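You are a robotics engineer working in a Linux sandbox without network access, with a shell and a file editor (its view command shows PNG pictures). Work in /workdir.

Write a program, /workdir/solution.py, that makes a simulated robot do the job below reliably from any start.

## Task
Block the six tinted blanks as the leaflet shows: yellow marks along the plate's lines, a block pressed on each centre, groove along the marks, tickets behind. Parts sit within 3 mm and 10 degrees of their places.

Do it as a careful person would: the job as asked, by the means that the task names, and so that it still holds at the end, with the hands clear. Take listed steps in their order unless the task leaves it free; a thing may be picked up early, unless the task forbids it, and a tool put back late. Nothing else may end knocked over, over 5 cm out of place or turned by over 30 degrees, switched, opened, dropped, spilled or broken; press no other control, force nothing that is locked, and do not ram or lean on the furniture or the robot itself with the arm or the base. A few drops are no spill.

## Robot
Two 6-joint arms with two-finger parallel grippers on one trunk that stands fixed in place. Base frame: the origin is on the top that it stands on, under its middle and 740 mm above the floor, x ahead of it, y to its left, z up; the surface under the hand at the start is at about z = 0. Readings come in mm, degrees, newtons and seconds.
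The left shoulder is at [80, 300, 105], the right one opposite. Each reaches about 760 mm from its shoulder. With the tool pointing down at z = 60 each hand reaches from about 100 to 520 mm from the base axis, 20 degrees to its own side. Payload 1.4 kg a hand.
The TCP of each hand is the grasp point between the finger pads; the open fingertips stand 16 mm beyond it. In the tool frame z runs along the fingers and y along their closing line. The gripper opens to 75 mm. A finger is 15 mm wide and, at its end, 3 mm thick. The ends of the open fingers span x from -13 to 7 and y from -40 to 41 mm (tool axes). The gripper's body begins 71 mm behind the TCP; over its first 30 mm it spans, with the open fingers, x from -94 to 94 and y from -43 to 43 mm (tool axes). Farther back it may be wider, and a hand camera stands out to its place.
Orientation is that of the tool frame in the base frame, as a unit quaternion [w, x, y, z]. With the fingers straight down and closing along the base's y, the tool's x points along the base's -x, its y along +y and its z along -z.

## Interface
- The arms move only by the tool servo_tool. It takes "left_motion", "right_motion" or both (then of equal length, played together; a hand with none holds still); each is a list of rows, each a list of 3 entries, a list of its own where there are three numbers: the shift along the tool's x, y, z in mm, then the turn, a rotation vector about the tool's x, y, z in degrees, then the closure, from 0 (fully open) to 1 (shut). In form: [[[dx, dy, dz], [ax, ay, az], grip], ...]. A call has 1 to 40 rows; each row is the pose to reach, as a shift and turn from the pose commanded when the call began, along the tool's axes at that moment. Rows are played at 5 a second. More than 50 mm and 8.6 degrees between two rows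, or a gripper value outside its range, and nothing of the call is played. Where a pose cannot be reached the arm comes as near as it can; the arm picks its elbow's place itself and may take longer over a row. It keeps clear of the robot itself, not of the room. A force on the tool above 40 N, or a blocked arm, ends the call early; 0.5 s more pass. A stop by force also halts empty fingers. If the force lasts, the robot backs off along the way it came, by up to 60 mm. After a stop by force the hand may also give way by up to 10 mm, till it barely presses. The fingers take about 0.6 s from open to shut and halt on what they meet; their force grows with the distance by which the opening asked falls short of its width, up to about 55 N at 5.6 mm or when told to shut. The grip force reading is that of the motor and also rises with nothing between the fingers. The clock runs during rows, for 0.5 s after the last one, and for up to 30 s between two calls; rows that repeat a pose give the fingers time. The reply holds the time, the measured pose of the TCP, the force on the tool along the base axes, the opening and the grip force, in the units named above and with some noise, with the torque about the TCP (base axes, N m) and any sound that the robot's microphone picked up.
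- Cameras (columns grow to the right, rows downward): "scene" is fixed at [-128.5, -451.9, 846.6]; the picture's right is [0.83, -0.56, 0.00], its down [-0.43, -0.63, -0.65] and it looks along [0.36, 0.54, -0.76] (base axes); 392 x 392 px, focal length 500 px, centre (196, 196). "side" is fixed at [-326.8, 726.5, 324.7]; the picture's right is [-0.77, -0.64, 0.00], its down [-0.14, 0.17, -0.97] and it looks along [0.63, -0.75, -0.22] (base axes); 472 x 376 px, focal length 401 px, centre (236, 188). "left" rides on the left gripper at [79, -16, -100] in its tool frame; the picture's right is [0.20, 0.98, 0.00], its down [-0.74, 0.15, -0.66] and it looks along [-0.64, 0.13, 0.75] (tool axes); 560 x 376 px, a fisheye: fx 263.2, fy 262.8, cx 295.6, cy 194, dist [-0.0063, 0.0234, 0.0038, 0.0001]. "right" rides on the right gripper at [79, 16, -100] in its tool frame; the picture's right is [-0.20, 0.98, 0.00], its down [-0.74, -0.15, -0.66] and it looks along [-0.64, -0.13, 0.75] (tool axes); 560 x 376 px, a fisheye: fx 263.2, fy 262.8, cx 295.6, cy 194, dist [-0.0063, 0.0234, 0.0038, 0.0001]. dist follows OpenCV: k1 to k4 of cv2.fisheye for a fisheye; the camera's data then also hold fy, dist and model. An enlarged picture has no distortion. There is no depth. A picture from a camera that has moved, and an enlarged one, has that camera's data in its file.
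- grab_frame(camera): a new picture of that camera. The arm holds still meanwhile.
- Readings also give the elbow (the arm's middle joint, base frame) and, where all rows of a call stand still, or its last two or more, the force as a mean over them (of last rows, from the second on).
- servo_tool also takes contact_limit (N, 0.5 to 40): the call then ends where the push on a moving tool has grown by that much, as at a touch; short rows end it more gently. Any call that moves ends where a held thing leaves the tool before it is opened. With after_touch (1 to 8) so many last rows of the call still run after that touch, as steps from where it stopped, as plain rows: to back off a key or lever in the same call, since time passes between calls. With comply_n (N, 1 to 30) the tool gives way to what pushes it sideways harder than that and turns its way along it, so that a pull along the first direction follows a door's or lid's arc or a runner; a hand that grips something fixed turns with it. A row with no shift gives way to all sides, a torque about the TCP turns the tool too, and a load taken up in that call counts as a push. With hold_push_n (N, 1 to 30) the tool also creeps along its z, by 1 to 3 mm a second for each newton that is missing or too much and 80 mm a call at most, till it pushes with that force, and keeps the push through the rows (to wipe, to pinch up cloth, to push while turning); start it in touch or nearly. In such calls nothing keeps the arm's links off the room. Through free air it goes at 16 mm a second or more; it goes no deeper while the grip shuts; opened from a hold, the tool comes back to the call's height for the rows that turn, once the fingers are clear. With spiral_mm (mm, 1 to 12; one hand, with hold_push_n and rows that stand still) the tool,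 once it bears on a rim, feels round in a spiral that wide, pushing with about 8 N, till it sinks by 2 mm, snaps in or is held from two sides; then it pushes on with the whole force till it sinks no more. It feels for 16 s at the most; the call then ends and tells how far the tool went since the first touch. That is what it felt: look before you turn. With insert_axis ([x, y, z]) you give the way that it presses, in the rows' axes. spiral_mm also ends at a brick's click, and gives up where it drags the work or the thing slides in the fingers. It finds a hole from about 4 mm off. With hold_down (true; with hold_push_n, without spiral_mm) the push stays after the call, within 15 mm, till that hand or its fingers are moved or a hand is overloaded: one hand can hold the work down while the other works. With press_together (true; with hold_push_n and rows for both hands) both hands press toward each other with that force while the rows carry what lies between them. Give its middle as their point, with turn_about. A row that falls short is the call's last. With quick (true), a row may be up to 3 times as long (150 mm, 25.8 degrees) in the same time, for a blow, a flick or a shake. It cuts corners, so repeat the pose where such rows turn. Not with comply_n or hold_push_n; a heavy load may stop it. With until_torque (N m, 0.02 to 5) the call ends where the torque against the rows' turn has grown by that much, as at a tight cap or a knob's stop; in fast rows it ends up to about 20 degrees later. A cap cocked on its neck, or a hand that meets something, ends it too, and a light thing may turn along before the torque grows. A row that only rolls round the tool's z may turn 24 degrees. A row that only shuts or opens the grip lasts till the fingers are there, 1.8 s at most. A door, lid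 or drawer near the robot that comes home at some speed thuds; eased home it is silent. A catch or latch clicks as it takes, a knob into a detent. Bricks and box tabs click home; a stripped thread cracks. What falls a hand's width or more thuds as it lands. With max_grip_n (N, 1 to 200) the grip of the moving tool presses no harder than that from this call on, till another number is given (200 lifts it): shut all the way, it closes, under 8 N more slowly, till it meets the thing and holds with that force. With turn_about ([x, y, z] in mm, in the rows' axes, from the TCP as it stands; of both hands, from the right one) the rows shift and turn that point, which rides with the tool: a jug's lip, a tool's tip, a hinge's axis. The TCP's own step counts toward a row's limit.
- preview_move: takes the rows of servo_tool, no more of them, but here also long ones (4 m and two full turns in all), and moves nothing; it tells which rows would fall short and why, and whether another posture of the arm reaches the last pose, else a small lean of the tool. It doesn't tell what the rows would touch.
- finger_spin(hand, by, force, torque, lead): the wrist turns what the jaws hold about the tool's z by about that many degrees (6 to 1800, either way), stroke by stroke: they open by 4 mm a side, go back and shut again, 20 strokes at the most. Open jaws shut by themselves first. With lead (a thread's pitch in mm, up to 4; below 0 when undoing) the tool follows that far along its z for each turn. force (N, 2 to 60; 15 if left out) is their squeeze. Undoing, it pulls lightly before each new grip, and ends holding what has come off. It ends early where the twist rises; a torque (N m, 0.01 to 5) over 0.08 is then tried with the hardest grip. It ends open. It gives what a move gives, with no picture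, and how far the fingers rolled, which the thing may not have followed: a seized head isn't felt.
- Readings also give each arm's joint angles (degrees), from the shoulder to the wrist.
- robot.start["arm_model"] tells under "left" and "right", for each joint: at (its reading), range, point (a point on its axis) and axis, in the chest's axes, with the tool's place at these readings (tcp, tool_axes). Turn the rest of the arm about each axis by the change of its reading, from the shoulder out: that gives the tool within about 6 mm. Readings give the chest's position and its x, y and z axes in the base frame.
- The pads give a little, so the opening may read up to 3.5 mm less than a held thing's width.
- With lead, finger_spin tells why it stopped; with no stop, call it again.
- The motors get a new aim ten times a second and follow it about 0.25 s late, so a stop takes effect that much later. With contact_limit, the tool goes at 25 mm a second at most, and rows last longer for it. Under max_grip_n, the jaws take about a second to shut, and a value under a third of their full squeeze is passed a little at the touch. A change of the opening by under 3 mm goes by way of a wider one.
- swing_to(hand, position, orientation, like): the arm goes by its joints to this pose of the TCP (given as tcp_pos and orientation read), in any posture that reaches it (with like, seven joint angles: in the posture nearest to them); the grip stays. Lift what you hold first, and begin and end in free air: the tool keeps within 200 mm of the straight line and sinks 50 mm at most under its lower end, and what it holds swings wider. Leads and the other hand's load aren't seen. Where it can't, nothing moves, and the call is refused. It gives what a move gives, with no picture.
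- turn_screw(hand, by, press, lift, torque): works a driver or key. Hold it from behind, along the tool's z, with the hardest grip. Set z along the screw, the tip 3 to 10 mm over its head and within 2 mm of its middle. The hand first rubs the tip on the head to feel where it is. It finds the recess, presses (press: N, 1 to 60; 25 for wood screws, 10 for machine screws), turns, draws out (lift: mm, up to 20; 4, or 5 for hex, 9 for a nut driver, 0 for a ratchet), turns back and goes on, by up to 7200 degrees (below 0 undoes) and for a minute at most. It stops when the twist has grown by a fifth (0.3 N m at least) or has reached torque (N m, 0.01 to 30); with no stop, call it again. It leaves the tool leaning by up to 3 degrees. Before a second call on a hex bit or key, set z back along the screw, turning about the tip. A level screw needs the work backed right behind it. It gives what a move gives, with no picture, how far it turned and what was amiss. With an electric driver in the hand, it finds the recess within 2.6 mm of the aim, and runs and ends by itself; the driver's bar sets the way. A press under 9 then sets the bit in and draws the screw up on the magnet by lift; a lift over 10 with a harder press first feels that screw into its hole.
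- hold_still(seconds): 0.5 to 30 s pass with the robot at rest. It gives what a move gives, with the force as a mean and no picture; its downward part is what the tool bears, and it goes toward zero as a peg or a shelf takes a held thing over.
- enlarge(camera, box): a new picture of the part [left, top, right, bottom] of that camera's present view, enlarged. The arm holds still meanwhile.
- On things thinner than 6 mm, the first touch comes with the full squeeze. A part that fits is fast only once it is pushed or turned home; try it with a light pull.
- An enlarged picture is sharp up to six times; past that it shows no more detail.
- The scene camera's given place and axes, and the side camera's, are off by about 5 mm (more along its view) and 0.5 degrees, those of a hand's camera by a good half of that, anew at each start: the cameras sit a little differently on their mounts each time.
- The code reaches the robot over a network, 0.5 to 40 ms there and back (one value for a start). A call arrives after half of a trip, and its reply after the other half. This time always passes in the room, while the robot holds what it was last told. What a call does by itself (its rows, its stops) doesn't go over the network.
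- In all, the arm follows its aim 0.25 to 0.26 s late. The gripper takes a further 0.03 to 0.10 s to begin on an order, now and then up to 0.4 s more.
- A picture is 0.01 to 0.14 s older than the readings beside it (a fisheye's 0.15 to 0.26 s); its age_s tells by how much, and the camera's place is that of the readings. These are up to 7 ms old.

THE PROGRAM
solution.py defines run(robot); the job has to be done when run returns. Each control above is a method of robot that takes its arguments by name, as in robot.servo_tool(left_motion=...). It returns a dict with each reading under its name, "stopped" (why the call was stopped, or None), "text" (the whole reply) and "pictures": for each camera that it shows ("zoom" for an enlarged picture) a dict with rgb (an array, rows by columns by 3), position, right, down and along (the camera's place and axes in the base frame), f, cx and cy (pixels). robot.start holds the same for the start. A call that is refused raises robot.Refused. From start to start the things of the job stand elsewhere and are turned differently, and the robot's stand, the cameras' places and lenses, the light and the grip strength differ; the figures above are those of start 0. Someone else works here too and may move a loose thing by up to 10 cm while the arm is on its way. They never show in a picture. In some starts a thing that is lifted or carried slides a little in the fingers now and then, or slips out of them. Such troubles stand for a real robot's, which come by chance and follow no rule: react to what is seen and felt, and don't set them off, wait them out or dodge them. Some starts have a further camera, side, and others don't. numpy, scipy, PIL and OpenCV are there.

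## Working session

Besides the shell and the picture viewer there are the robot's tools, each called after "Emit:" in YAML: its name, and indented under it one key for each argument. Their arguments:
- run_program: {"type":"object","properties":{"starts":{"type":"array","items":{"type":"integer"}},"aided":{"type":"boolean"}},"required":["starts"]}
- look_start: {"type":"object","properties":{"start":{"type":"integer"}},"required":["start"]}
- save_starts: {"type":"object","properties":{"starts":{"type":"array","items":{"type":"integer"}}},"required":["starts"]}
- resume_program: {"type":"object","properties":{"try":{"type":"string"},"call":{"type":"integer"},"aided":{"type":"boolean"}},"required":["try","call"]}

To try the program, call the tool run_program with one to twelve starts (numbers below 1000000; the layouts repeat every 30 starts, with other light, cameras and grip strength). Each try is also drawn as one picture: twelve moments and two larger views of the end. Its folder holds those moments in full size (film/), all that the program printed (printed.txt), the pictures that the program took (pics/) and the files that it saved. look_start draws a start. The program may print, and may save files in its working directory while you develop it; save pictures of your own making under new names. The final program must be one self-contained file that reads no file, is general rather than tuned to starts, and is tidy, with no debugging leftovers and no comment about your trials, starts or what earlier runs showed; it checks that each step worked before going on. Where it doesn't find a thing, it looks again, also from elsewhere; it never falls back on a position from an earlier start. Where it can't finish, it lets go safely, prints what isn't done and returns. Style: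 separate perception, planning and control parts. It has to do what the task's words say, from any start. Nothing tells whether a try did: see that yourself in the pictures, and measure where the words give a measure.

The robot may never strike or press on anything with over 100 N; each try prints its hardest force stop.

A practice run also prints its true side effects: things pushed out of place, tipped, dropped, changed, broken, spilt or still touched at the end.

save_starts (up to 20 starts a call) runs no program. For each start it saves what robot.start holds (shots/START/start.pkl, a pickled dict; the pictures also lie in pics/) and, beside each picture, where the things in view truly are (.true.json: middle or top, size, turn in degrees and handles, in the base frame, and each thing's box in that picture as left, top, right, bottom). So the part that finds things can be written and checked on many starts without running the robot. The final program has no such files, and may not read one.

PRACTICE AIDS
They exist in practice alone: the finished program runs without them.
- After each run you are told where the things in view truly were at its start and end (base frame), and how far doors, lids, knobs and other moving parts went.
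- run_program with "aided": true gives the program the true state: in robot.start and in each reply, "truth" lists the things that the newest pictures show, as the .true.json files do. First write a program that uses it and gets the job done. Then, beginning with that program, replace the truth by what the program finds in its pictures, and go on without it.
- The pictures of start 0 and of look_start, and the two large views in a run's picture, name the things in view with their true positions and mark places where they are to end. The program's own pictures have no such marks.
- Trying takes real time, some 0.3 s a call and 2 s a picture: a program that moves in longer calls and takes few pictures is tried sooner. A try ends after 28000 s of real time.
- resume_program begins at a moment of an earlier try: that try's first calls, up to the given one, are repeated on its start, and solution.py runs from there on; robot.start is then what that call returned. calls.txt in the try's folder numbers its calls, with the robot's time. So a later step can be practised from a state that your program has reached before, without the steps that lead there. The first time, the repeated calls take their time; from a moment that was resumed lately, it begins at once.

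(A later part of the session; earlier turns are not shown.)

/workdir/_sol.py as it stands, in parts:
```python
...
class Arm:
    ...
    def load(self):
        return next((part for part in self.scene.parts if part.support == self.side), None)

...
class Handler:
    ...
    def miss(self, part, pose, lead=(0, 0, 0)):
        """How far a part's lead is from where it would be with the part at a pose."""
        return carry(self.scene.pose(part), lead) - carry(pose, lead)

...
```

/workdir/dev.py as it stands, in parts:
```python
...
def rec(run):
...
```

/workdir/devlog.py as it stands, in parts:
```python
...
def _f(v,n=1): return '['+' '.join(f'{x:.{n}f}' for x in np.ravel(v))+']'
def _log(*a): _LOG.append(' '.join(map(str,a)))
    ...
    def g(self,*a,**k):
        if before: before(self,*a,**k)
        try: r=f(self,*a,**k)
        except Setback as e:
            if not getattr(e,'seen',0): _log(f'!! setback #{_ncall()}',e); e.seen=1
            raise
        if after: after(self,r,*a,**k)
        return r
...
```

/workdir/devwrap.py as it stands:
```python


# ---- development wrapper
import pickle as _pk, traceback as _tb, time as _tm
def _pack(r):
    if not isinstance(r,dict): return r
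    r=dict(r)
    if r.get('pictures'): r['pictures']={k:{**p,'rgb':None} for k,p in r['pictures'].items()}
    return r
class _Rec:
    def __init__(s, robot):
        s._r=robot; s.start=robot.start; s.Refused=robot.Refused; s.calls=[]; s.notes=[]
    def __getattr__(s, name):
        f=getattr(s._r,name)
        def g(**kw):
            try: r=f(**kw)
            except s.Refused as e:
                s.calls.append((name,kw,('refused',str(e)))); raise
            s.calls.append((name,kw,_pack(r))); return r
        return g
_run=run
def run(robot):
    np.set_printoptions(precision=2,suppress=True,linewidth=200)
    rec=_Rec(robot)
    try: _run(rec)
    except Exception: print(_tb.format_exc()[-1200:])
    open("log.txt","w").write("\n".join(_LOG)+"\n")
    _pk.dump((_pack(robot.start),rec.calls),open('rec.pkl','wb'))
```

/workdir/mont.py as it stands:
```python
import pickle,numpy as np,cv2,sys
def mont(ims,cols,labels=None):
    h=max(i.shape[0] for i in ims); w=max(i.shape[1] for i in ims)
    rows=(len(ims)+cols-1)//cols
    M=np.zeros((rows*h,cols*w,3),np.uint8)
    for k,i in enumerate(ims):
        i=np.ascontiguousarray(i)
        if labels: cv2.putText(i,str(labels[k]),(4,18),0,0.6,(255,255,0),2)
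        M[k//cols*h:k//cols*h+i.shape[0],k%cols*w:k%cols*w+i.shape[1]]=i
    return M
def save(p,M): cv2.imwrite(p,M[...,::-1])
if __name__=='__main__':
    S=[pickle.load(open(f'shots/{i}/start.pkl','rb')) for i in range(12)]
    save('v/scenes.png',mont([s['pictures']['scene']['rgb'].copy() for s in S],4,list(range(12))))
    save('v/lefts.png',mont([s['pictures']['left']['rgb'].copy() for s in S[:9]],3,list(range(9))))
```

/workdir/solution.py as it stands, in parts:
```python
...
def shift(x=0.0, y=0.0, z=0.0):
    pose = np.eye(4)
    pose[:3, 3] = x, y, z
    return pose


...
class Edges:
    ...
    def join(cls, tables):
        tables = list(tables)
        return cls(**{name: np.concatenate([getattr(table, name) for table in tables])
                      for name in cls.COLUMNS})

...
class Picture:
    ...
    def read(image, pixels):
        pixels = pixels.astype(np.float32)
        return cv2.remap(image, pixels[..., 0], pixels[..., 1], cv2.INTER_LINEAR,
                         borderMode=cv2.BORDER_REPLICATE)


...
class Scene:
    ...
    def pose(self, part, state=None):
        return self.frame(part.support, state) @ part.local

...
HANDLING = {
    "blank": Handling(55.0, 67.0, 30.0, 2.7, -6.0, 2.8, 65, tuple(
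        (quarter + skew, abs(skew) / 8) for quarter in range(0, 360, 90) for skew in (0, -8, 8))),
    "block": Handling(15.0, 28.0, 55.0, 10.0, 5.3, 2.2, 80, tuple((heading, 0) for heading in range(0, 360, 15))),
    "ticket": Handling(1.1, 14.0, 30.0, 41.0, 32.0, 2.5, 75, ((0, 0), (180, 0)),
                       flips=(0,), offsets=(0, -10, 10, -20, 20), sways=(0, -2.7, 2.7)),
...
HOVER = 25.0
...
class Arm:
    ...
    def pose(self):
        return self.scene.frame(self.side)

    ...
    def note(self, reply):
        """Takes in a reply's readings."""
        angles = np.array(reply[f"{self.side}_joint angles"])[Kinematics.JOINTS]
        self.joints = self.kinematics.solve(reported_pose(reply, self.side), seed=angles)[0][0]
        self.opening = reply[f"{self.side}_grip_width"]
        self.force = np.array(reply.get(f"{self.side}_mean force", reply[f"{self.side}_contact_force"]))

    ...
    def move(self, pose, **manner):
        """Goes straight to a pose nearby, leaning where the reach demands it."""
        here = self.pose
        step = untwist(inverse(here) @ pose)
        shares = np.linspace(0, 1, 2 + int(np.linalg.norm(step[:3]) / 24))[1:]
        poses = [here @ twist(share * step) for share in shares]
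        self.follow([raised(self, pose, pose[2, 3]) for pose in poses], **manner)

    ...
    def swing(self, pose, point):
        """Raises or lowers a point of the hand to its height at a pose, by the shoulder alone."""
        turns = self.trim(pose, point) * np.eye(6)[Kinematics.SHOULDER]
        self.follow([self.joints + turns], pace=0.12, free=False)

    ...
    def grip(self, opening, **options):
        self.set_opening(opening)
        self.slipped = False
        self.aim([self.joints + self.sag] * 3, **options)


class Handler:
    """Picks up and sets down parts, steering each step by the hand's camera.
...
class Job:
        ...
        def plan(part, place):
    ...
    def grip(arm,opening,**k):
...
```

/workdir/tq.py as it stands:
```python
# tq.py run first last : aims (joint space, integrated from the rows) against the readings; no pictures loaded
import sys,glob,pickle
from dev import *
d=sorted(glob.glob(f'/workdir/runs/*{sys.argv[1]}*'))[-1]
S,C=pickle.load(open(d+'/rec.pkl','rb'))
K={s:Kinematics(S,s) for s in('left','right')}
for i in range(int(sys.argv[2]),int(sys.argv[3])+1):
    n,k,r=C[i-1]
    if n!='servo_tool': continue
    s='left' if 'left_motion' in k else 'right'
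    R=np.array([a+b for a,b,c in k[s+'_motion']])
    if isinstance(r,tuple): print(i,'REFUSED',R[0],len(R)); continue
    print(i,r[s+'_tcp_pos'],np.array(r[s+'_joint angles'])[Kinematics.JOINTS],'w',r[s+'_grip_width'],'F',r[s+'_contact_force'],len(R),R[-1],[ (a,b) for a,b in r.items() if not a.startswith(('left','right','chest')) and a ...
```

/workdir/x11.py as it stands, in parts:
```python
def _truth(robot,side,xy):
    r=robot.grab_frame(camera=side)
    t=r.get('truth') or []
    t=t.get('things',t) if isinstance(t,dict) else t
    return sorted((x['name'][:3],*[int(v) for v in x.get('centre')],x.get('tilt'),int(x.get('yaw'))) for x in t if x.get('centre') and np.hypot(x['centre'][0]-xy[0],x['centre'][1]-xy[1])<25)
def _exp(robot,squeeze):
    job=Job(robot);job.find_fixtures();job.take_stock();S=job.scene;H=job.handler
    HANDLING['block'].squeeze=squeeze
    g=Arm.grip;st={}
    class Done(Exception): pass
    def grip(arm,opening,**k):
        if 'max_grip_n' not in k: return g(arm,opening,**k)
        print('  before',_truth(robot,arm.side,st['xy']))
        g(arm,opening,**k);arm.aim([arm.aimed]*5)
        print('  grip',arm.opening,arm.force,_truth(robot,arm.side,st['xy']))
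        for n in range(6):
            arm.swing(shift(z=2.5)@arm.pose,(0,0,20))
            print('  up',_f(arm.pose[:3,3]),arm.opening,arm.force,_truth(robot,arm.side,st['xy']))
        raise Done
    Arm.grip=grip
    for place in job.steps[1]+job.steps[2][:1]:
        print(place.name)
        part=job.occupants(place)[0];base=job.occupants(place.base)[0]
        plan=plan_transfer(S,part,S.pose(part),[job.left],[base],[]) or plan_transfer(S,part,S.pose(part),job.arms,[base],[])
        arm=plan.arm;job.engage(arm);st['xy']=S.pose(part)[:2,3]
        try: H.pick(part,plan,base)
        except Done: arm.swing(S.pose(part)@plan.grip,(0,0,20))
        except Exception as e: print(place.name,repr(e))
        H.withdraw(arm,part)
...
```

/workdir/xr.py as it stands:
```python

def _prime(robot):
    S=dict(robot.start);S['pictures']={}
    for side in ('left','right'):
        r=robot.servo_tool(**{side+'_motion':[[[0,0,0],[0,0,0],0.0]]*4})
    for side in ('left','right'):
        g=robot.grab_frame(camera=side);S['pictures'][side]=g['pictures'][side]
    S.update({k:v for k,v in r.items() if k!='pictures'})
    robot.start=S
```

```bash
cd /workdir && head -12 runs/045_start372/printed.txt | cut -c1-170; cat > bt.py <<'EOF'
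import sys,glob,pickle
from dev import *
S,C=pickle.load(open(glob.glob(f'runs/{sys.argv[1]}*/rec.pkl')[0],'rb'))
seen={}
for i,(n,k,r) in enumerate(C[:int(sys.argv[2])]):
    if isinstance(r,dict) and r.get('truth'):
        t=r['truth'];t=t.get('things',t) if isinstance(t,dict) else t
        for x in t:
            if 'edging' in x['name'] and x.get('centre'): seen.setdefault(tuple(x['centre']),x)
for x in seen.values(): print(x)
EOF
python3 bt.py 045 60; cut -c1-330 runs/022_start72/printed.txt | sed -n 2,9p
```

```text
the block on the front grey blank
  before [('edg', 312, 115, 36, 5, -90), ('tin', 313, 114, 26, 0, -90)]
  grip 14.4 [ 0.65 -0.48  0.15] [('edg', 312, 114, 38, 3, -90), ('tin', 313, 114, 26, 0, -90)]
  up [305.6 114.6 53.2] 14.4 [ 1.6 -1.2  0.2] [('edg', 311, 113, 39, 2, -90), ('tin', 313, 114, 26, 0, -90)]
  up [304.2 113.2 53.8] 14.4 [ 1.  -0.8 -1.2] [('edg', 310, 111, 39, 2, -90), ('tin', 313, 114, 26, 0, -90)]
  up [302.5 110.3 56.1] 14.4 [ 1.9 -1.4 -0.1] [('edg', 308, 108, 42, 2, -90), ('tin', 313, 114, 26, 0, -90)]
  up [302.0 109.2 58.4] 14.4 [ 1.1 -0.6  0.1] [('edg', 308, 108, 44, 1, -90), ('tin', 313, 114, 26, 0, -90)]
  up [301.2 107.8 60.8] 14.4 [ 0.6 -0.9 -0.6] [('edg', 307, 106, 46, 1, -91), ('tin', 313, 114, 26, 0, -90)]
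  up [300.4 106.3 63.4] 14.4 [ 1.9 -0.7 -0.7] [('edg', 306, 104, 49, 1, -91), ('tin', 313, 114, 26, 0, -90)]
the block on the front brown blank
  before [('edg', 312, 36, 36, 5, -90), ('tin', 312, 36, 26, 0, -90)]
  grip 14.4 [0.12 0.3  0.57] [('edg', 313, 34, 37, 3, -97), ('tin', 312, 35, 26, 0, -93)]
{'name': 'edging block', 'centre': [312.0, 115.0, 36.0], 'size': [25.0, 19.0, 14.0], 'yaw': -90.0, 'tilt': 5, 'foot_top_z': [28.0, 44.0]}
{'name': 'edging block', 'centre': [393.0, 115.0, 36.0], 'size': [25.0, 19.0, 14.0], 'yaw': -90.0, 'tilt': 5, 'foot_top_z': [28.0, 45.0]}
{'name': 'edging block', 'centre': [313.0, -45.0, 36.0], 'size': [25.0, 19.0, 14.0], 'yaw': 88.0, 'tilt': 5, 'foot_top_z': [28.0, 44.0]}
{'name': 'edging block', 'centre': [393.0, -45.0, 36.0], 'size': [25.0, 19.0, 14.0], 'yaw': 90.0, 'tilt': 5, 'foot_top_z': [28.0, 44.0]}
{'name': 'edging block', 'centre': [312.0, 36.0, 36.0], 'size': [25.0, 19.0, 14.0], 'yaw': -90.0, 'tilt': 5, 'foot_top_z': [28.0, 45.0]}
{'name': 'edging block', 'centre': [395.0, 35.0, 37.0], 'size': [25.0, 19.0, 14.0], 'yaw': -97.0, 'tilt': 5, 'foot_top_z': [28.0, 45.0]}
412 [393.7, 113.1, 50.5] [-3.7, 2.0, 2.0] None [('tinted bla', [392.0, 116.0, 26.0], 0, [22.0, 30.0]), ('edging blo', [392.0, 116.0, 37.0], 1, [30.0, 44.0])]
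413 [393.9, 114.0, 46.7] [0.3, -0.5, 22.3] None [('tinted bla', [392.0, 116.0, 26.0], 0, [22.0, 30.0]), ('edging blo', [392.0, 116.0, 37.0], 1, [29.0, 44.0])]
414 [393.5, 111.8, 50.6] [-1.5, 0.8, 1.1] None [('tinted bla', [392.0, 116.0, 26.0], 0, [22.0, 30.0]), ('edging blo', [392.0, 116.0, 37.0], 1, [30.0, 44.0])]
lift [394.8, 113.3, 63.3] [-1.6, 1.1, -1.3] None [('tinted bla', [393.0, 115.0, 39.0], 5, [32.0, 46.0]), ('edging blo', [394.0, 115.0, 49.0], 1, [42.0, 56.0])]
lift None None None [('tinted bla', [393.0, 115.0, 39.0], 5, [32.0, 46.0]), ('edging blo', [312.0, 114.0, 36.0], 5, [28.0, 44.0]), ('edging blo', [394.0, 115.0, 49.0], 1, [42.0, 56.0]), ('edging blo', [229.0, -232.0, 16.0], 0, [9.0, 23.0]), ('edging blo', [311.0, 34.0, 36.0], 5, [28.0, 44.0]), ('edging blo', [276.0, -217.0, 16.0
```

```bash
cd /workdir && python3 - <<'EOF'
s=open('x11.py').read()
a=s.index("        g(arm,opening,**k);arm.aim");b=s.index("        raise Done")
s=s[:a]+'''        y=0
        for d in (6,4,4,4,4):
            r=robot.servo_tool(**{arm.side+'_motion':[[[0,d*f,0],[0,0,0],arm.closure] for f in (.25,.5,.75,1,1)]});y+=d
            print('  y',y,_f(r[arm.side+'_contact_force']),_truth(robot,arm.side,st['xy']))
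        r=robot.servo_tool(**{arm.side+'_motion':[[[0,-y*f,0],[0,0,0],arm.closure] for f in (.5,1,1)]});arm.note(r)
        print('  back',_truth(robot,arm.side,st['xy']))
'''+s[b:]
s=s.replace("except Done: arm.swing(S.pose(part)@plan.grip,(0,0,20))","except Done: pass").replace("job.steps[2][:1]","job.steps[2]").replace("('tin'","('t'")
s=s.replace("return sorted((x['name'][:3],*[int(v) for v in x.get('centre')],x.get('tilt'),int(x.get('yaw'))) for","return ' | '.join(sorted(' '.join(map(str,(x['name'][0],*[int(v) for v in x.get('centre')],x.get('tilt'),int(x.get('yaw'))))) for").replace("<25)\n","<25))\n")
open('x12.py','w').write(s)
EOF
cat src/*.py devlog.py xr.py x12.py devwrap.py > solution.py; python3 -c "import ast;ast.parse(open('solution.py').read())"
```

```text
(no output)
```

Emit:
resume_program:
  try: "041_start372"
  call: 515
  aided: true

```text
start 372: the program ran to its end; ended at 726 s after 271 calls; force stops 0; side effects: none; picture: runs/046_start372/film.png
truly, at the start (base frame, mm): tinted blank middle [282.0, 213.0, 24.0], turned -50.0 degrees; edging block middle [260.0, 289.0, 16.0], turned -85.0 degrees; tinted blank middle [377.0, -148.0, 24.0], turned -145.0 degrees; edging block middle [187.0, -210.0, 16.0], turned -95.0 degrees; job ticket middle [462.0, 295.0, 33.0], turned -85.0 degrees; tinted blank middle [208.0, -134.0, 24.0], turned -15.0 degrees; edging block middle [305.0, 293.0, 16.0], turned -85.0 degrees; tinted blank middle [366.0, 221.0, 24.0], turned -110.0 degrees; edging block middle [229.0, -232.0, 16.0], turned -144.0 degrees; job ticket middle [497.0, 298.0, 33.0], turned -85.0 degrees; tinted blank middle [451.0, 229.0, 24.0], turned -25.0 degrees; edging block middle [350.0, 297.0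, 16.0], turned -85.0 degrees; tinted blank middle [293.0, -141.0, 24.0], turned -75.0 degrees; edging block middle [276.0, -217.0, 16.0], turned -95.0 degrees; job ticket middle [393.0, 289.0, 33.0], turned -85.0 degrees; blank board middle [373.0, 256.0, 11.0], turned -85.0 degrees
truly, at the end (base frame, mm): tinted blank middle [393.0, 115.0, 26.0], turned -91.0 degrees; edging block middle [311.0, 116.0, 36.0], turned -92.0 degrees; tinted blank middle [312.0, 115.0, 26.0], turned -91.0 degrees; edging block middle [393.0, 114.0, 36.0], turned -91.0 degrees; job ticket middle [463.0, 295.0, 33.0], turned -85.0 degrees; tinted blank middle [393.0, 36.0, 26.0], turned -93.0 degrees; edging block middle [310.0, -45.0, 36.0], turned 86.0 degrees; tinted blank middle [312.0, 35.0, 26.0], turned -93.0 degrees; edging block middle [393.0, -46.0, 36.0], turned 89.0 degrees; job ticket middle [497.0, 298.0, 33.0], turned -85.0 degrees; tinted blank middle [312.0, -45.0, 26.0], turned -94.0 degrees; edging block middle [312.0, 35.0, 36.0], turned -93.0 degrees; tinted blank middle [393.0, -47.0, 26.0], turned -91.0 degrees; edging block middle [398.0, 27.0, 37.0], turned -97.0 degrees; job ticket middle [393.0, 289.0, 33.0], turned -85.0 degrees; blank board middle [300.0, -176.0, 10.0], turned -95.0 degrees
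truly, parts that move: teal right temple turns from 0 (shut) to 89 (open) degrees: 0 at the start, 0 to 0 on the way, 0 at the end
0 | t 313 114 26 0 -90
  y 10 [-0.8 2.7 -0.3] e 312 115 36 5 -90 | t 313 113 26 0 -90
  y 14 [-1.6 3.1 -0.2] e 313 115 36 4 -91 | t 313 113 26 0 -90
  y 18 [-3.1 4.2 -0.2] e 313 114 37 1 -91 | t 313 113 27 4 -91
  y 22 [-1.7 3.8 0.5] e 313 113 38 1 -91 | t 313 113 28 5 -91
  back e 312 115 36 5 -91 | t 312 114 26 0 -91
the block on the front brown blank
  before e 313 36 36 5 -91 | t 313 35 26 0 -91
  y 6 [-2.0 3.4 -0.4] e 313 35 36 5 -91 | t 313 35 26 0 -91
  y 10 [-1.8 3.3 -1.3] e 314 34 37 3 -91 | t 314 34 26 1 -91
  y 14 [-2.3 3.5 -1.2] e 314 33 37 1 -91 | t 314 34 27 4 -91
  y 18 [-3.8 4.6 -0.3] e 314 33 38 1 -91 | t 313 34 28 5 -91
  y 22 [-2.7 4.4 0.1] e 314 33 38 2 -90 | t 314 33 28 7 -91
  back e 313 34 36 5 -91 | t 313 34 26 0 -91
the block on the front green blank
  before e 313 -45 36 5 88 | t 314 -45 26 0 -91
  y 6 [3.6 -2.0 0.5] e 313 -45 36 5 88 | t 314 -45 26 0 -91
  y 10 [3.5 -2.9 0.5] e 312 -44 36 5 88 | t 313 -44 26 0 -92
  y 14 [3.2 -3.7 0.5] e 311 -44 37 6 88 | t 312 -44 26 1 -92
  y 18 [4.0 -4.1 0.5] e 310 -44 37 8 86 | t 312 -44 27 3 -93
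  y 22 [3.6 -3.5 0.8] e 309 -44 38 11 85 | t 311 -45 28 6 -94
  back e 310 -45 36 5 86 | t 312 -45 26 0 -94
the block on the back grey blank
  before e 393 115 36 5 -90 | t 393 116 26 0 -90
  y 6 [-3.6 2.8 -0.3] e 393 115 36 5 -90 | t 393 116 26 0 -90
  y 10 [-2.7 2.9 -0.6] e 394 114 36 4 -90 | t 394 114 26 0 -90
  y 14 [-3.8 3.0 0.0] e 394 113 37 3 -90 | t 394 114 26 1 -90
  y 18 [-3.2 3.6 0.4] e 394 113 37 1 -90 | t 394 114 27 4 -90
  y 22 [-3.6 4.1 -0.8] e 395 113 38 2 -90 | t 394 114 28 6 -90
  back e 394 114 36 5 -90 | t 394 114 26 0 -90
the block on the back brown blank
  before e 395 35 37 5 -97 | t 393 36 26 0 -92
  y 6 [-3.1 3.1 -0.7] e 397 33 37 4 -97 | t 393 36 26 0 -92
  y 10 [-3.4 3.8 -1.5] e 399 30 37 0 -99 | t 393 36 26 0 -92
  y 14 [-3.1 4.5 -1.3] e 402 26 37 10 -100 | t 393 36 26 0 -92
  y 18 [-2.8 4.1 -0.4] e 404 23 36 10 -100 | t 393 36 26 0 -92
  y 22 [-2.4 3.5 -1.2] e 406 21 35 10 -101 | t 393 36 26 0 -92
  back e 398 27 37 10 -96 | t 393 37 26 0 -92
the block on the back green blank
  before e 392 -45 36 5 89 | t 392 -45 26 0 -91
  y 6 [-0.3 2.2 -0.6] e 393 -46 36 5 89 | t 393 -46 26 0 -91
  y 10 [-3.1 5.9 -0.6] e 393 -46 36 4 88 | t 393 -47 26 0 -91
  y 14 [-5.2 7.1 -0.8] e 393 -47 37 2 88 | t 393 -47 27 2 -91
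  y 18 [-2.7 6.4 -0.1] e 393 -47 38 2 89 | t 393 -47 27 5 -91
  y 22 [-5.0 7.1 -0.8] e 393 -48 38 4 89 | t 393 -47 28 7 -91
  back e 393 -46 36 5 89 | t 393 -47 26 0 -91
```

```bash
cd /workdir && head -24 runs/046_start372/printed.txt | cut -c1-170
```

```text
the block on the front grey blank
  before e 312 115 36 5 -90 | t 313 114 26 0 -90
  y 6 [-0.3 2.0 -0.8] e 312 115 36 5 -90 | t 313 114 26 0 -90
  y 10 [-0.8 2.7 -0.3] e 312 115 36 5 -90 | t 313 113 26 0 -90
  y 14 [-1.6 3.1 -0.2] e 313 115 36 4 -91 | t 313 113 26 0 -90
  y 18 [-3.1 4.2 -0.2] e 313 114 37 1 -91 | t 313 113 27 4 -91
  y 22 [-1.7 3.8 0.5] e 313 113 38 1 -91 | t 313 113 28 5 -91
  back e 312 115 36 5 -91 | t 312 114 26 0 -91
the block on the front brown blank
  before e 313 36 36 5 -91 | t 313 35 26 0 -91
  y 6 [-2.0 3.4 -0.4] e 313 35 36 5 -91 | t 313 35 26 0 -91
  y 10 [-1.8 3.3 -1.3] e 314 34 37 3 -91 | t 314 34 26 1 -91
  y 14 [-2.3 3.5 -1.2] e 314 33 37 1 -91 | t 314 34 27 4 -91
  y 18 [-3.8 4.6 -0.3] e 314 33 38 1 -91 | t 313 34 28 5 -91
  y 22 [-2.7 4.4 0.1] e 314 33 38 2 -90 | t 314 33 28 7 -91
  back e 313 34 36 5 -91 | t 313 34 26 0 -91
the block on the front green blank
  before e 313 -45 36 5 88 | t 314 -45 26 0 -91
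  y 6 [3.6 -2.0 0.5] e 313 -45 36 5 88 | t 314 -45 26 0 -91
  y 10 [3.5 -2.9 0.5] e 312 -44 36 5 88 | t 313 -44 26 0 -92
  y 14 [3.2 -3.7 0.5] e 311 -44 37 6 88 | t 312 -44 26 1 -92
  y 18 [4.0 -4.1 0.5] e 310 -44 37 8 86 | t 312 -44 27 3 -93
  y 22 [3.6 -3.5 0.8] e 309 -44 38 11 85 | t 311 -45 28 6 -94
  back e 310 -45 36 5 86 | t 312 -45 26 0 -94
```

```bash
cd /workdir && cat > at2.py <<'EOF'
import sys,glob,re,numpy as np
out=[]
for p in sys.argv[1:]:
  for d in sorted(glob.glob(f'runs/{p}*')):
    try: L=open(d+'/log.txt').read().split('\n')
    except Exception: continue
    for j,l in enumerate(L):
        if l.startswith('PICK'): kind='first';lean=re.search(r'lean (-?\d+)',l)[1];side=l.split()[4]
        if 'BOND' in l: kind='reseat' if 'fast' in l else 'again'
        if 'miss[' in l: miss=np.array(re.search(r'miss\[(.*?)\]',l)[1].split(),float)
        if 'block' in l and 'AT[' in l:
            at=np.array(re.search(r'AT\[(.*?)\]',l)[1].split(),float);out.append((kind,np.hypot(*at[:2]),abs((at[2]-miss[5]+90)%180-90),d[5:8]+'_'+d[14:],l.split()[0],lean,side))
for k in('first','again','reseat'):
    r=[o for o in out if o[0]==k]
    if not r: continue
    v=np.array([o[1:3] for o in r]);print(k,len(r),np.percentile(v,[50,90,97,100],axis=0).round(1).T.tolist())
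    for o in sorted(r,key=lambda o:-max(o[1],o[2]/2))[:9]: print('   %.1f %.1f'%o[1:3],*o[3:])
EOF
python3 at2.py 032 037 038 041 043; grep -n "BOND\|setback\|AT\[" runs/043_start405/log.txt | sed -n 13,24p | cut -c1-150
```

```text
first 360 [[0.7, 1.3, 1.9, 3.4], [0.6, 1.4, 1.8, 6.1]]
   3.4 6.1 041_372 #515 20 right
   3.1 0.2 038_305 #859 25 left
   3.0 1.9 038_305 #1241 25 left
   2.9 1.3 037_308 #251 0 left
   2.7 2.8 043_411 #446 0 left
   2.5 0.7 038_327 #441 25 right
   1.5 4.4 041_358 #475 5 left
   2.2 0.0 032_222 #303 0 left
   2.1 0.2 038_308 #402 25 left
again 45 [[0.8, 3.0, 5.0, 5.7], [0.9, 1.8, 5.6, 7.4]]
   5.7 0.9 043_405 #940 0 left
   5.1 0.2 043_409 #598 0 left
   4.6 7.3 043_410 #769 0 left
   4.4 0.6 043_405 #791 0 left
   3.5 7.4 043_411 #745 0 left
   2.3 1.3 043_404 #633 0 left
   2.3 1.2 043_402 #669 0 left
   2.1 1.8 043_405 #977 0 left
   1.6 1.4 043_406 #605 0 left
reseat 62 [[1.0, 2.2, 3.0, 4.0], [1.0, 2.1, 2.7, 5.4]]
   4.0 5.4 043_409 #875 0 left
   3.0 4.6 043_410 #530 0 left
   3.0 0.8 043_400 #532 0 left
   2.9 1.8 043_409 #677 0 left
   2.3 2.0 043_401 #509 0 left
   2.3 1.2 043_403 #512 0 left
   2.2 0.4 043_406 #654 0 left
   2.1 0.1 043_411 #907 0 left
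   1.9 1.7 043_410 #572 0 left
190:!! BOND #531 fast green blank 0.28
199:   #554 al 0.77 block 0.97 AT[0.1 -0.4 -1.2]
207:!! BOND #569 fast grey blank 0.00
217:   #591 al 0.86 block 0.09 d[-0.3 -3.1 -0.0 0.5 -0.1 2.5] AT[-0.0 0.0 -0.0]
218:!! setback #591 the red block is not where it was
275:   #750 al 0.93 blank 0.97 AT[0.0 0.9 -0.2]
282:!! BOND #765 LOOSE brown blank 0.95
291:   #791 al 0.75 block 0.96 d[-3.9 -2.1 0.1 -2.3 2.8 -0.5] AT[-3.9 -2.1 -0.6]
298:!! BOND #806 LOOSE brown blank 0.97
307:   #830 al 0.90 block 0.85 AT[-0.1 -0.3 0.1]
316:!! BOND #852 LOOSE brown blank 0.98
331:   #898 al 0.73 block 0.95 AT[0.8 -0.1 -0.1]
```

```bash
cd /workdir && python3 - <<'EOF'
import pickle,numpy as np,collections
rows=pickle.load(open('bd.pkl','rb'))
seq=collections.OrderedDict()
for r in rows:
    xy=r['p']['xy'];key=next((k for k in seq if k[0]==r['run'] and np.linalg.norm(np.array(k[1])-xy)<35),(r['run'],tuple(xy)))
    seq.setdefault(key,[]).append('F' if r['fast'] else 'l')
print(collections.Counter(''.join(v) for v in seq.values()))
EOF
sed -n 199,222p runs/043_start405/log.txt | cut -c1-170; python3 tq.py 043_start405 562 590 | cut -c1-130
```

```text
Counter({'F': 32, 'l': 24, 'FF': 4, 'FllF': 2, 'FlF': 2, 'lFF': 2, 'Fl': 1, 'FFl': 1, 'FlllF': 1, 'lllllF': 1, 'llFll': 1, 'FFF': 1})
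   #554 al 0.77 block 0.97 AT[0.1 -0.4 -1.2]
!! RESEATED [-39.0 -81.0 22.0 89.9]
PICK #556 red block left lean 0 cost 0.0 [315 163 30] sag [0.0 -0.1 -0.2 0.2 -0.0 -0.0] fr [0.2 0.3 0.6 0.7 0.5 0.4]
   #560 al 0.79 block 0.95 hand[0.9 2.1 23.6 -0.0 0.1 -1.0]
   #560 al 0.79 blank 0.98 hand[1.2 2.0 31.6 -0.0 0.1 -0.1]
   #563 al 0.81 block 0.97 hand[0.5 0.8 -1.9 0.4 -0.2 0.0]
   #567 al 0.78 block 1.00 w13.4 held[-1.0 0.6 10.0]
   #569 al 0.80 blank 0.00 d[-4.1 5.0 0.1 -0.0 0.0 0.0]
!! BOND #569 fast grey blank 0.00
!! SKEW
   #573 al 0.85 block 1.00 miss[1.8 1.2 29.1 0.0 0.1 -0.0] F[-2 1 1]
    poise [37 2 115 59 90 -84]
   #576 al 0.83 block 1.00 miss[-0.6 -1.0 15.0 -1.4 1.8 0.6] F[1 -1 2]
    nudge 2x [-1.1 -0.5 -0.4] -> [-0.1 0.4 -0.4]
   #580 al 0.84 block 1.00 miss[-2.6 -1.1 14.7 -1.3 2.3 0.8] F[-0 -1 -0]
    on 7.8 -> 2.0
   #584 al 0.81 block 1.00 miss[0.1 1.1 0.7 0.9 -0.0 0.9] F[-2 1 2]
  #585 push 24 [0.3 0.1 20.2]
   #591 al 0.86 block 0.09 d[-0.3 -3.1 -0.0 0.5 -0.1 2.5] AT[-0.0 0.0 -0.0]
!! setback #591 the red block is not where it was
STOCK #593 ['block'] [317 166]
  id #598 block [170 77 0] NO 0.22
  id #603 ticket [454 5 10] NO 0.26
  id #608 block [172 72 0] NO 0.30
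564 [314.5, 160.6, 52.3] [ 37.7   3.1 118.3  57.1  90.5 -97.9] w 13.4 F [-0.6, 0.4, 1.0] 3 [ 2.42  0.51 -4.35 -0.46  0.36 -0.25] [
565 [314.6, 161.7, 78.2] [ 37.5   1.5 113.9  63.1  90.6 -98. ] w 13.4 F [0.6, -0.3, -2.4] 5 [  1.44   0.61 -31.94  -0.57   0.24  -
571 [313.2, 164.6, 80.7] [ 36.8   3.3 111.3  64.1  89.9 -84.1] w 13.4 F [-1.7, 0.9, 0.8] 9 [  1.16  -3.59   7.63   1.36  -0.93 -15
574 [315.0, 162.0, 67.2] [ 37.2   2.5 115.3  58.6  90.1 -83.8] w 13.4 F [1.4, -1.0, 1.9] 4 [-1.7   3.4   8.68 -3.61  0.06  0.42] [
577 [316.1, 160.9, 67.2] [ 37.    2.5 115.3  58.1  89.8 -83.8] w 13.4 F [0.6, -0.7, 0.7] 3 [ 0.24  0.08 -0.22  0.41 -0.1   0.18] [
578 [315.2, 160.7, 66.8] [ 37.1   2.5 115.4  58.2  89.8 -83.8] w 13.4 F [-0.4, -0.7, -0.1] 3 [-0.32 -0.29  0.09  0.07 -0.11 -0.04]
581 [314.5, 162.1, 58.2] [ 37.    4.4 115.4  58.2  89.7 -83.9] w 13.4 F [-0.9, 0.0, 0.1] 4 [ 0.29 -2.8  12.59  2.67  0.23  0.02] [
582 [312.8, 162.1, 52.3] [ 37.2   5.6 115.4  58.2  89.7 -83.8] w 13.4 F [-1.8, 1.4, 1.8] 4 [ 0.23 -1.74  7.81  1.69  0.18 -0.01] [
585 [311.4, 160.2, 48.7] [ 37.3   6.1 115.7  57.9  89.2 -83.7] w 13.4 F [1.3, 1.0, 20.4] 14 [-13.52 -25.76  32.72   6.91  -4.68  -
586 [313.0, 161.4, 51.2] [ 37.2   5.9 115.4  58.1  89.6 -83.5] w 13.4 F [-0.1, 0.8, 3.3] 6 [  7.6   22.   -38.65  -7.62   4.04   0
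587 [313.1, 161.6, 50.9] [ 37.2   6.  115.4  58.1  89.7 -83.5] w 17.4 F [-0.9, 0.3, -0.3] 3 [ 1.81  0.75 -2.53 -0.44  0.54 -0.35] 
588 [313.1, 161.7, 50.9] [ 37.2   6.  115.4  58.1  89.8 -83.5] w 27.5 F [-0.4, 0.7, -0.4] 3 [ 0.23 -0.02  0.3   0.1   0.06 -0.  ] 
589 [313.6, 162.9, 76.3] [ 37.    4.3 111.3  63.7  89.8 -83.6] w 27.5 F [-0.6, -0.3, -2.5] 3 [  0.21   0.37 -30.89  -0.62  -0.07  
```

```bash
cd /workdir && python3 - <<'EOF'
from dev import *
import cv2,glob
fs=[glob.glob(f'runs/043_start405/pics/{n}_*.png')[0] for n in (584,590,591,597)]
print(fs)
ims=[cv2.cvtColor(cv2.imread(f),cv2.COLOR_BGR2RGB) for f in fs]
ims=[cv2.resize(i,(int(480*i.shape[1]/i.shape[0]),480)) for i in ims]
save('v/b1.png',np.vstack([np.hstack([ims[0],ims[1]]),np.hstack([ims[2],ims[3]])]))
EOF
```

```text
Traceback (most recent call last):
  File "<stdin>", line 3, in <module>
IndexError: list index out of range
```

View /workdir/v/b1.png

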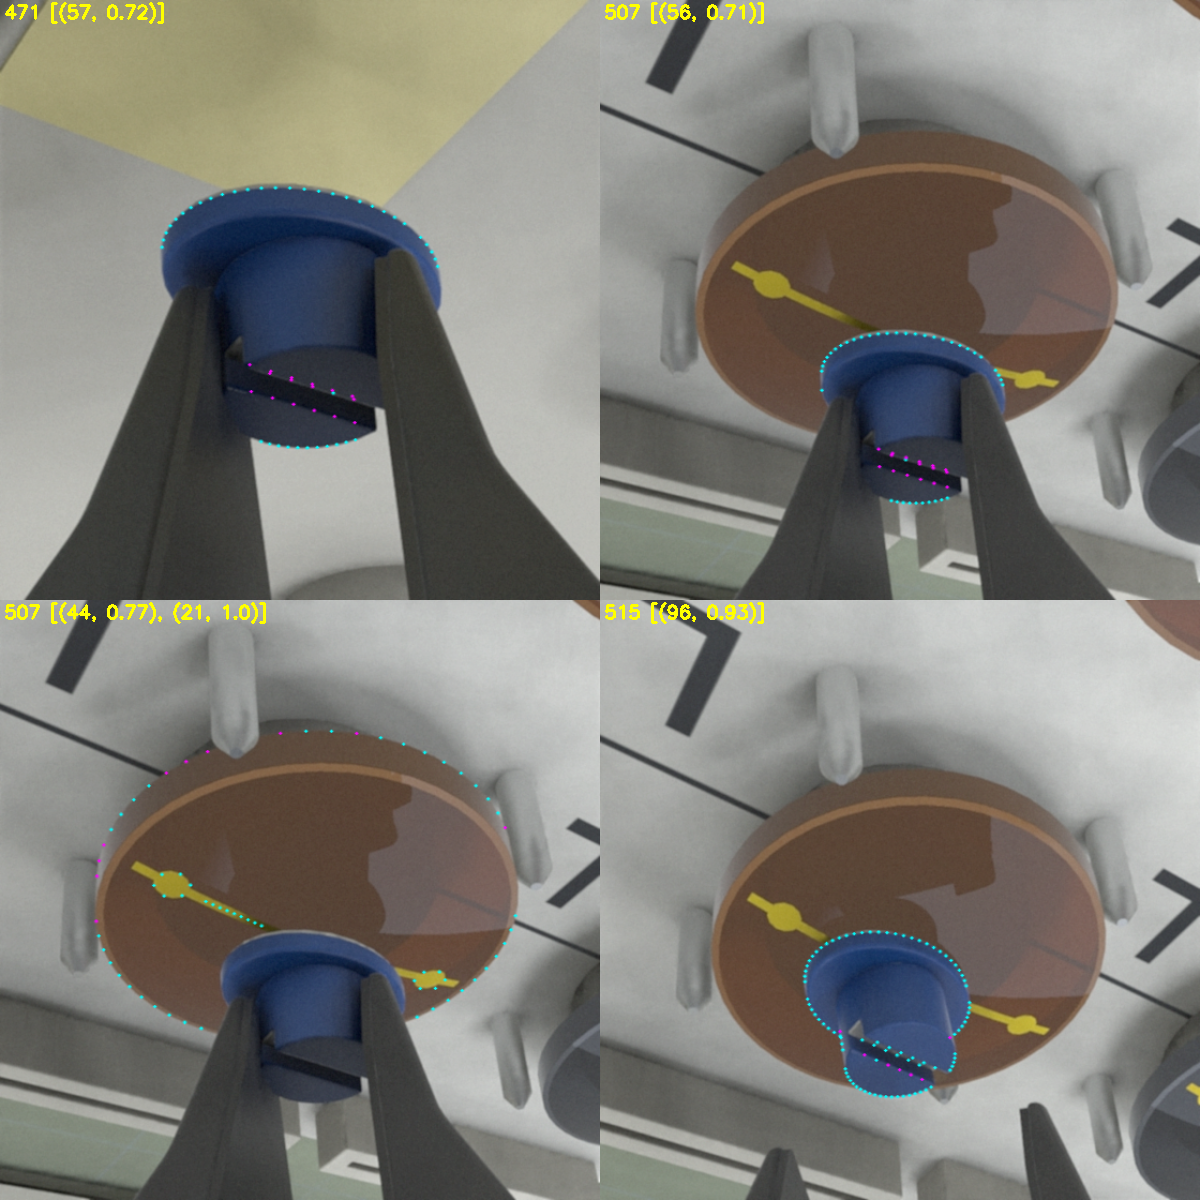

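```bash
cd /workdir && grep -n "class Replay" -A28 dev.py | cut -c1-170
```

```text
27:class Replay:
28-    class Refused(Exception): pass
29-    def __init__(s,run): s.start,s.C=rec(run);s.i=0
30-    def __getattr__(s,name):
31-        def g(**kw):
32-            if s.i>=len(s.C) or s.C[s.i][0]!=name: raise End(s.i,name)
33-            s.i+=1;r=s.C[s.i-1][2]
34-            if isinstance(r,tuple): raise s.Refused(r[1])
35-            return r
36-        return g
```

```bash
cd /workdir && sed -n 8,26p dev.py | cut -c1-200; cat > pic.py <<'EOF'
# pic.py run call... : montage of the pictures of these calls
import sys,cv2
from dev import *
S,C=rec(sys.argv[1]);ims=[]
for n in map(int,sys.argv[2:]):
    p=list(C[n-1][2]['pictures'].values())[0]['rgb']
    im=np.zeros((400,600,3),np.uint8);w=int(400*p.shape[1]/p.shape[0]);im[:,:min(w,600)]=cv2.resize(p,(w,400),interpolation=cv2.INTER_AREA)[:,:600];ims.append(im)
save('v/b2.png',mont(ims,2,sys.argv[2:]))
EOF
python3 pic.py 043_start405 583 590 592 598
```

```text
def start(i): return pickle.load(open(f'/workdir/shots/{i}/start.pkl','rb'))
def truth(i): return json.load(open(f'/workdir/shots/{i}/pics/000_scene.true.json'))['things']
def draw(pic,edges,found=None,s=1,im=None):
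    if im is None: im=cv2.resize((255*np.clip(pic.rgb/255,0,1)**.8).astype(np.uint8),None,fx=s,fy=s,interpolation=cv2.INTER_CUBIC)
    for k,p in enumerate(pic.project(edges.point)):
        if np.isfinite(p).all() and abs(p).max()<3000: cv2.circle(im,tuple(int(round(v)) for v in ((p+.5)*s-.5)*16),15,(0,255,255) if found is None or found[k] else (255,0,255),-1,cv2.LINE_AA,4)
    return im
def readpose(r,h):
    q=r[h+'_orientation'];T=shift(*r[h+'_tcp_pos']);T[:3,:3]=Rotation.from_quat([*q[1:],q[0]]).as_matrix();return T
def rec(run):
    d=sorted(glob.glob(f'/workdir/runs/*{run}*') if isinstance(run,str) else glob.glob(f'/workdir/runs/*_start{run}'))[-1]
    S,C=pickle.load(open(d+'/rec.pkl','rb'))
    files=iter(sorted((f for f in glob.glob(d+'/pics/*.png') if '/000_' not in f),key=lambda f:int(f.split('/')[-1].split('_')[0])))
    for r in [S]+[c[2] for c in C]:
        if isinstance(r,dict):
            for k,p in (r.get('pictures') or {}).items():
                p['rgb']=cv2.imdecode(p['rgb'],1) if p['rgb'] is not None else cv2.imread(f'{d}/pics/000_{k}.png' if r is S else next(files))[...,::-1].copy()
    return S,C
class End(BaseException): passTraceback (most recent call last):
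  File "/workdir/pic.py", line 6, in <module>
    p=list(C[n-1][2]['pictures'].values())[0]['rgb']
      ~~~~~~~~~~~~~~~~~~~~~~~~~~~~~~~~~~~~^^^
IndexError: list index out of range
```

View /workdir/v/b2.png

```text
The path /workdir/v/b2.png does not exist. Please provide a valid path.
```

```bash
cd /workdir && sed -n 583,600p runs/043_start405/calls.txt | tr '\n' ';'; python3 pic.py 043_start405 584 590 591 598
```

```text
583 540.2 s grab_frame;584 540.8 s enlarge;585 544.3 s servo_tool;586 546.0 s servo_tool;587 547.1 s servo_tool;588 548.2 s servo_tool;589 549.4 s servo_tool;590 549.4 s grab_frame;591 549.6 s enlarge;592 550.8 s servo_tool;593 552.0 s servo_tool;594 552.0 s preview_move;595 552.0 s preview_move;596 556.4 s servo_tool;597 556.4 s grab_frame;598 556.8 s enlarge;599 557.5 s preview_move;600 557.5 s preview_move;
```

View /workdir/v/b2.png

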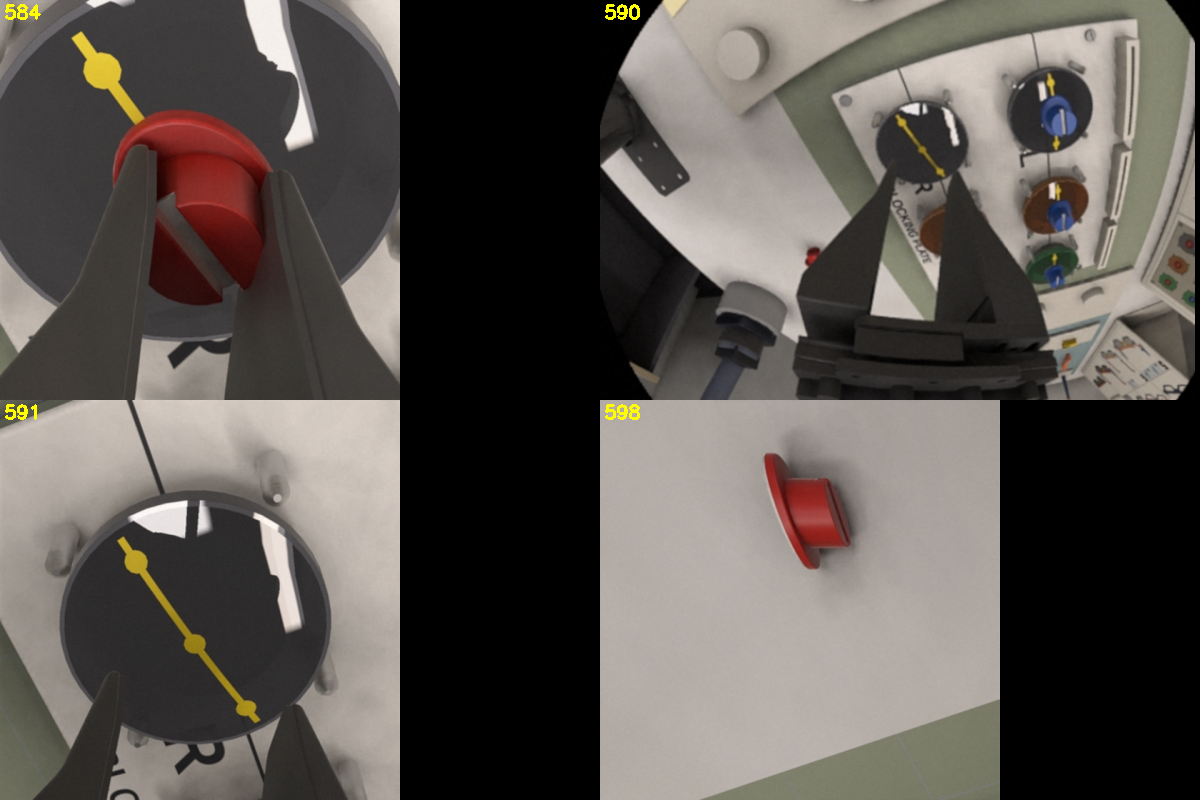

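```bash
cd /workdir && cat > x13.py <<'EOF'

def _truth(robot,side,xy):
    r=robot.grab_frame(camera=side)
    t=r.get('truth') or []
    t=t.get('things',t) if isinstance(t,dict) else t
    return ' | '.join(sorted(' '.join(map(str,(x['name'][0],*[int(v) for v in x.get('centre')],x.get('tilt'),int(x.get('yaw'))))) for x in t if x.get('centre') and np.hypot(x['centre'][0]-xy[0],x['centre'][1]-xy[1])<25))
_wd=Handler.withdraw
def _withdraw(arm,part):
    if part.kind!='block' or part.support!='plate': return _wd(arm,part)
    arm.grip(HANDLING['block'].opening);robot=arm.robot;xy=arm.scene.pose(part)[:2,3]
    a=_truth(robot,arm.side,xy)
    r=robot.servo_tool(**{arm.side+'_motion':[[[0,18*f,0],[0,0,0],arm.closure] for f in (*np.linspace(.15,1,10),1)]})
    b=_truth(robot,arm.side,xy)
    r=robot.servo_tool(**{arm.side+'_motion':[[[0,-18*f,0],[0,0,0],arm.closure] for f in (.25,.5,.75,1,1)]});arm.note(r)
    _log('!! PUSH',a,'||',b,'||',_truth(robot,arm.side,xy))
    arm.move(shift(z=HOVER) @ arm.pose, pace=0.5)
Handler.withdraw=staticmethod(_withdraw)
_open=Job.open_places
Job.open_places=lambda s,step:[] if step is s.steps[3] else [p for p in _open(s,step) if not p.pressed]
Job.inspect=lambda s:None
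EOF
cat src/*.py devlog.py x13.py devwrap.py > solution.py; python3 -c "import ast;ast.parse(open('solution.py').read())"; sed -i 's/^    _run(rec)/&/' solution.py
```

```text
(no output)
```

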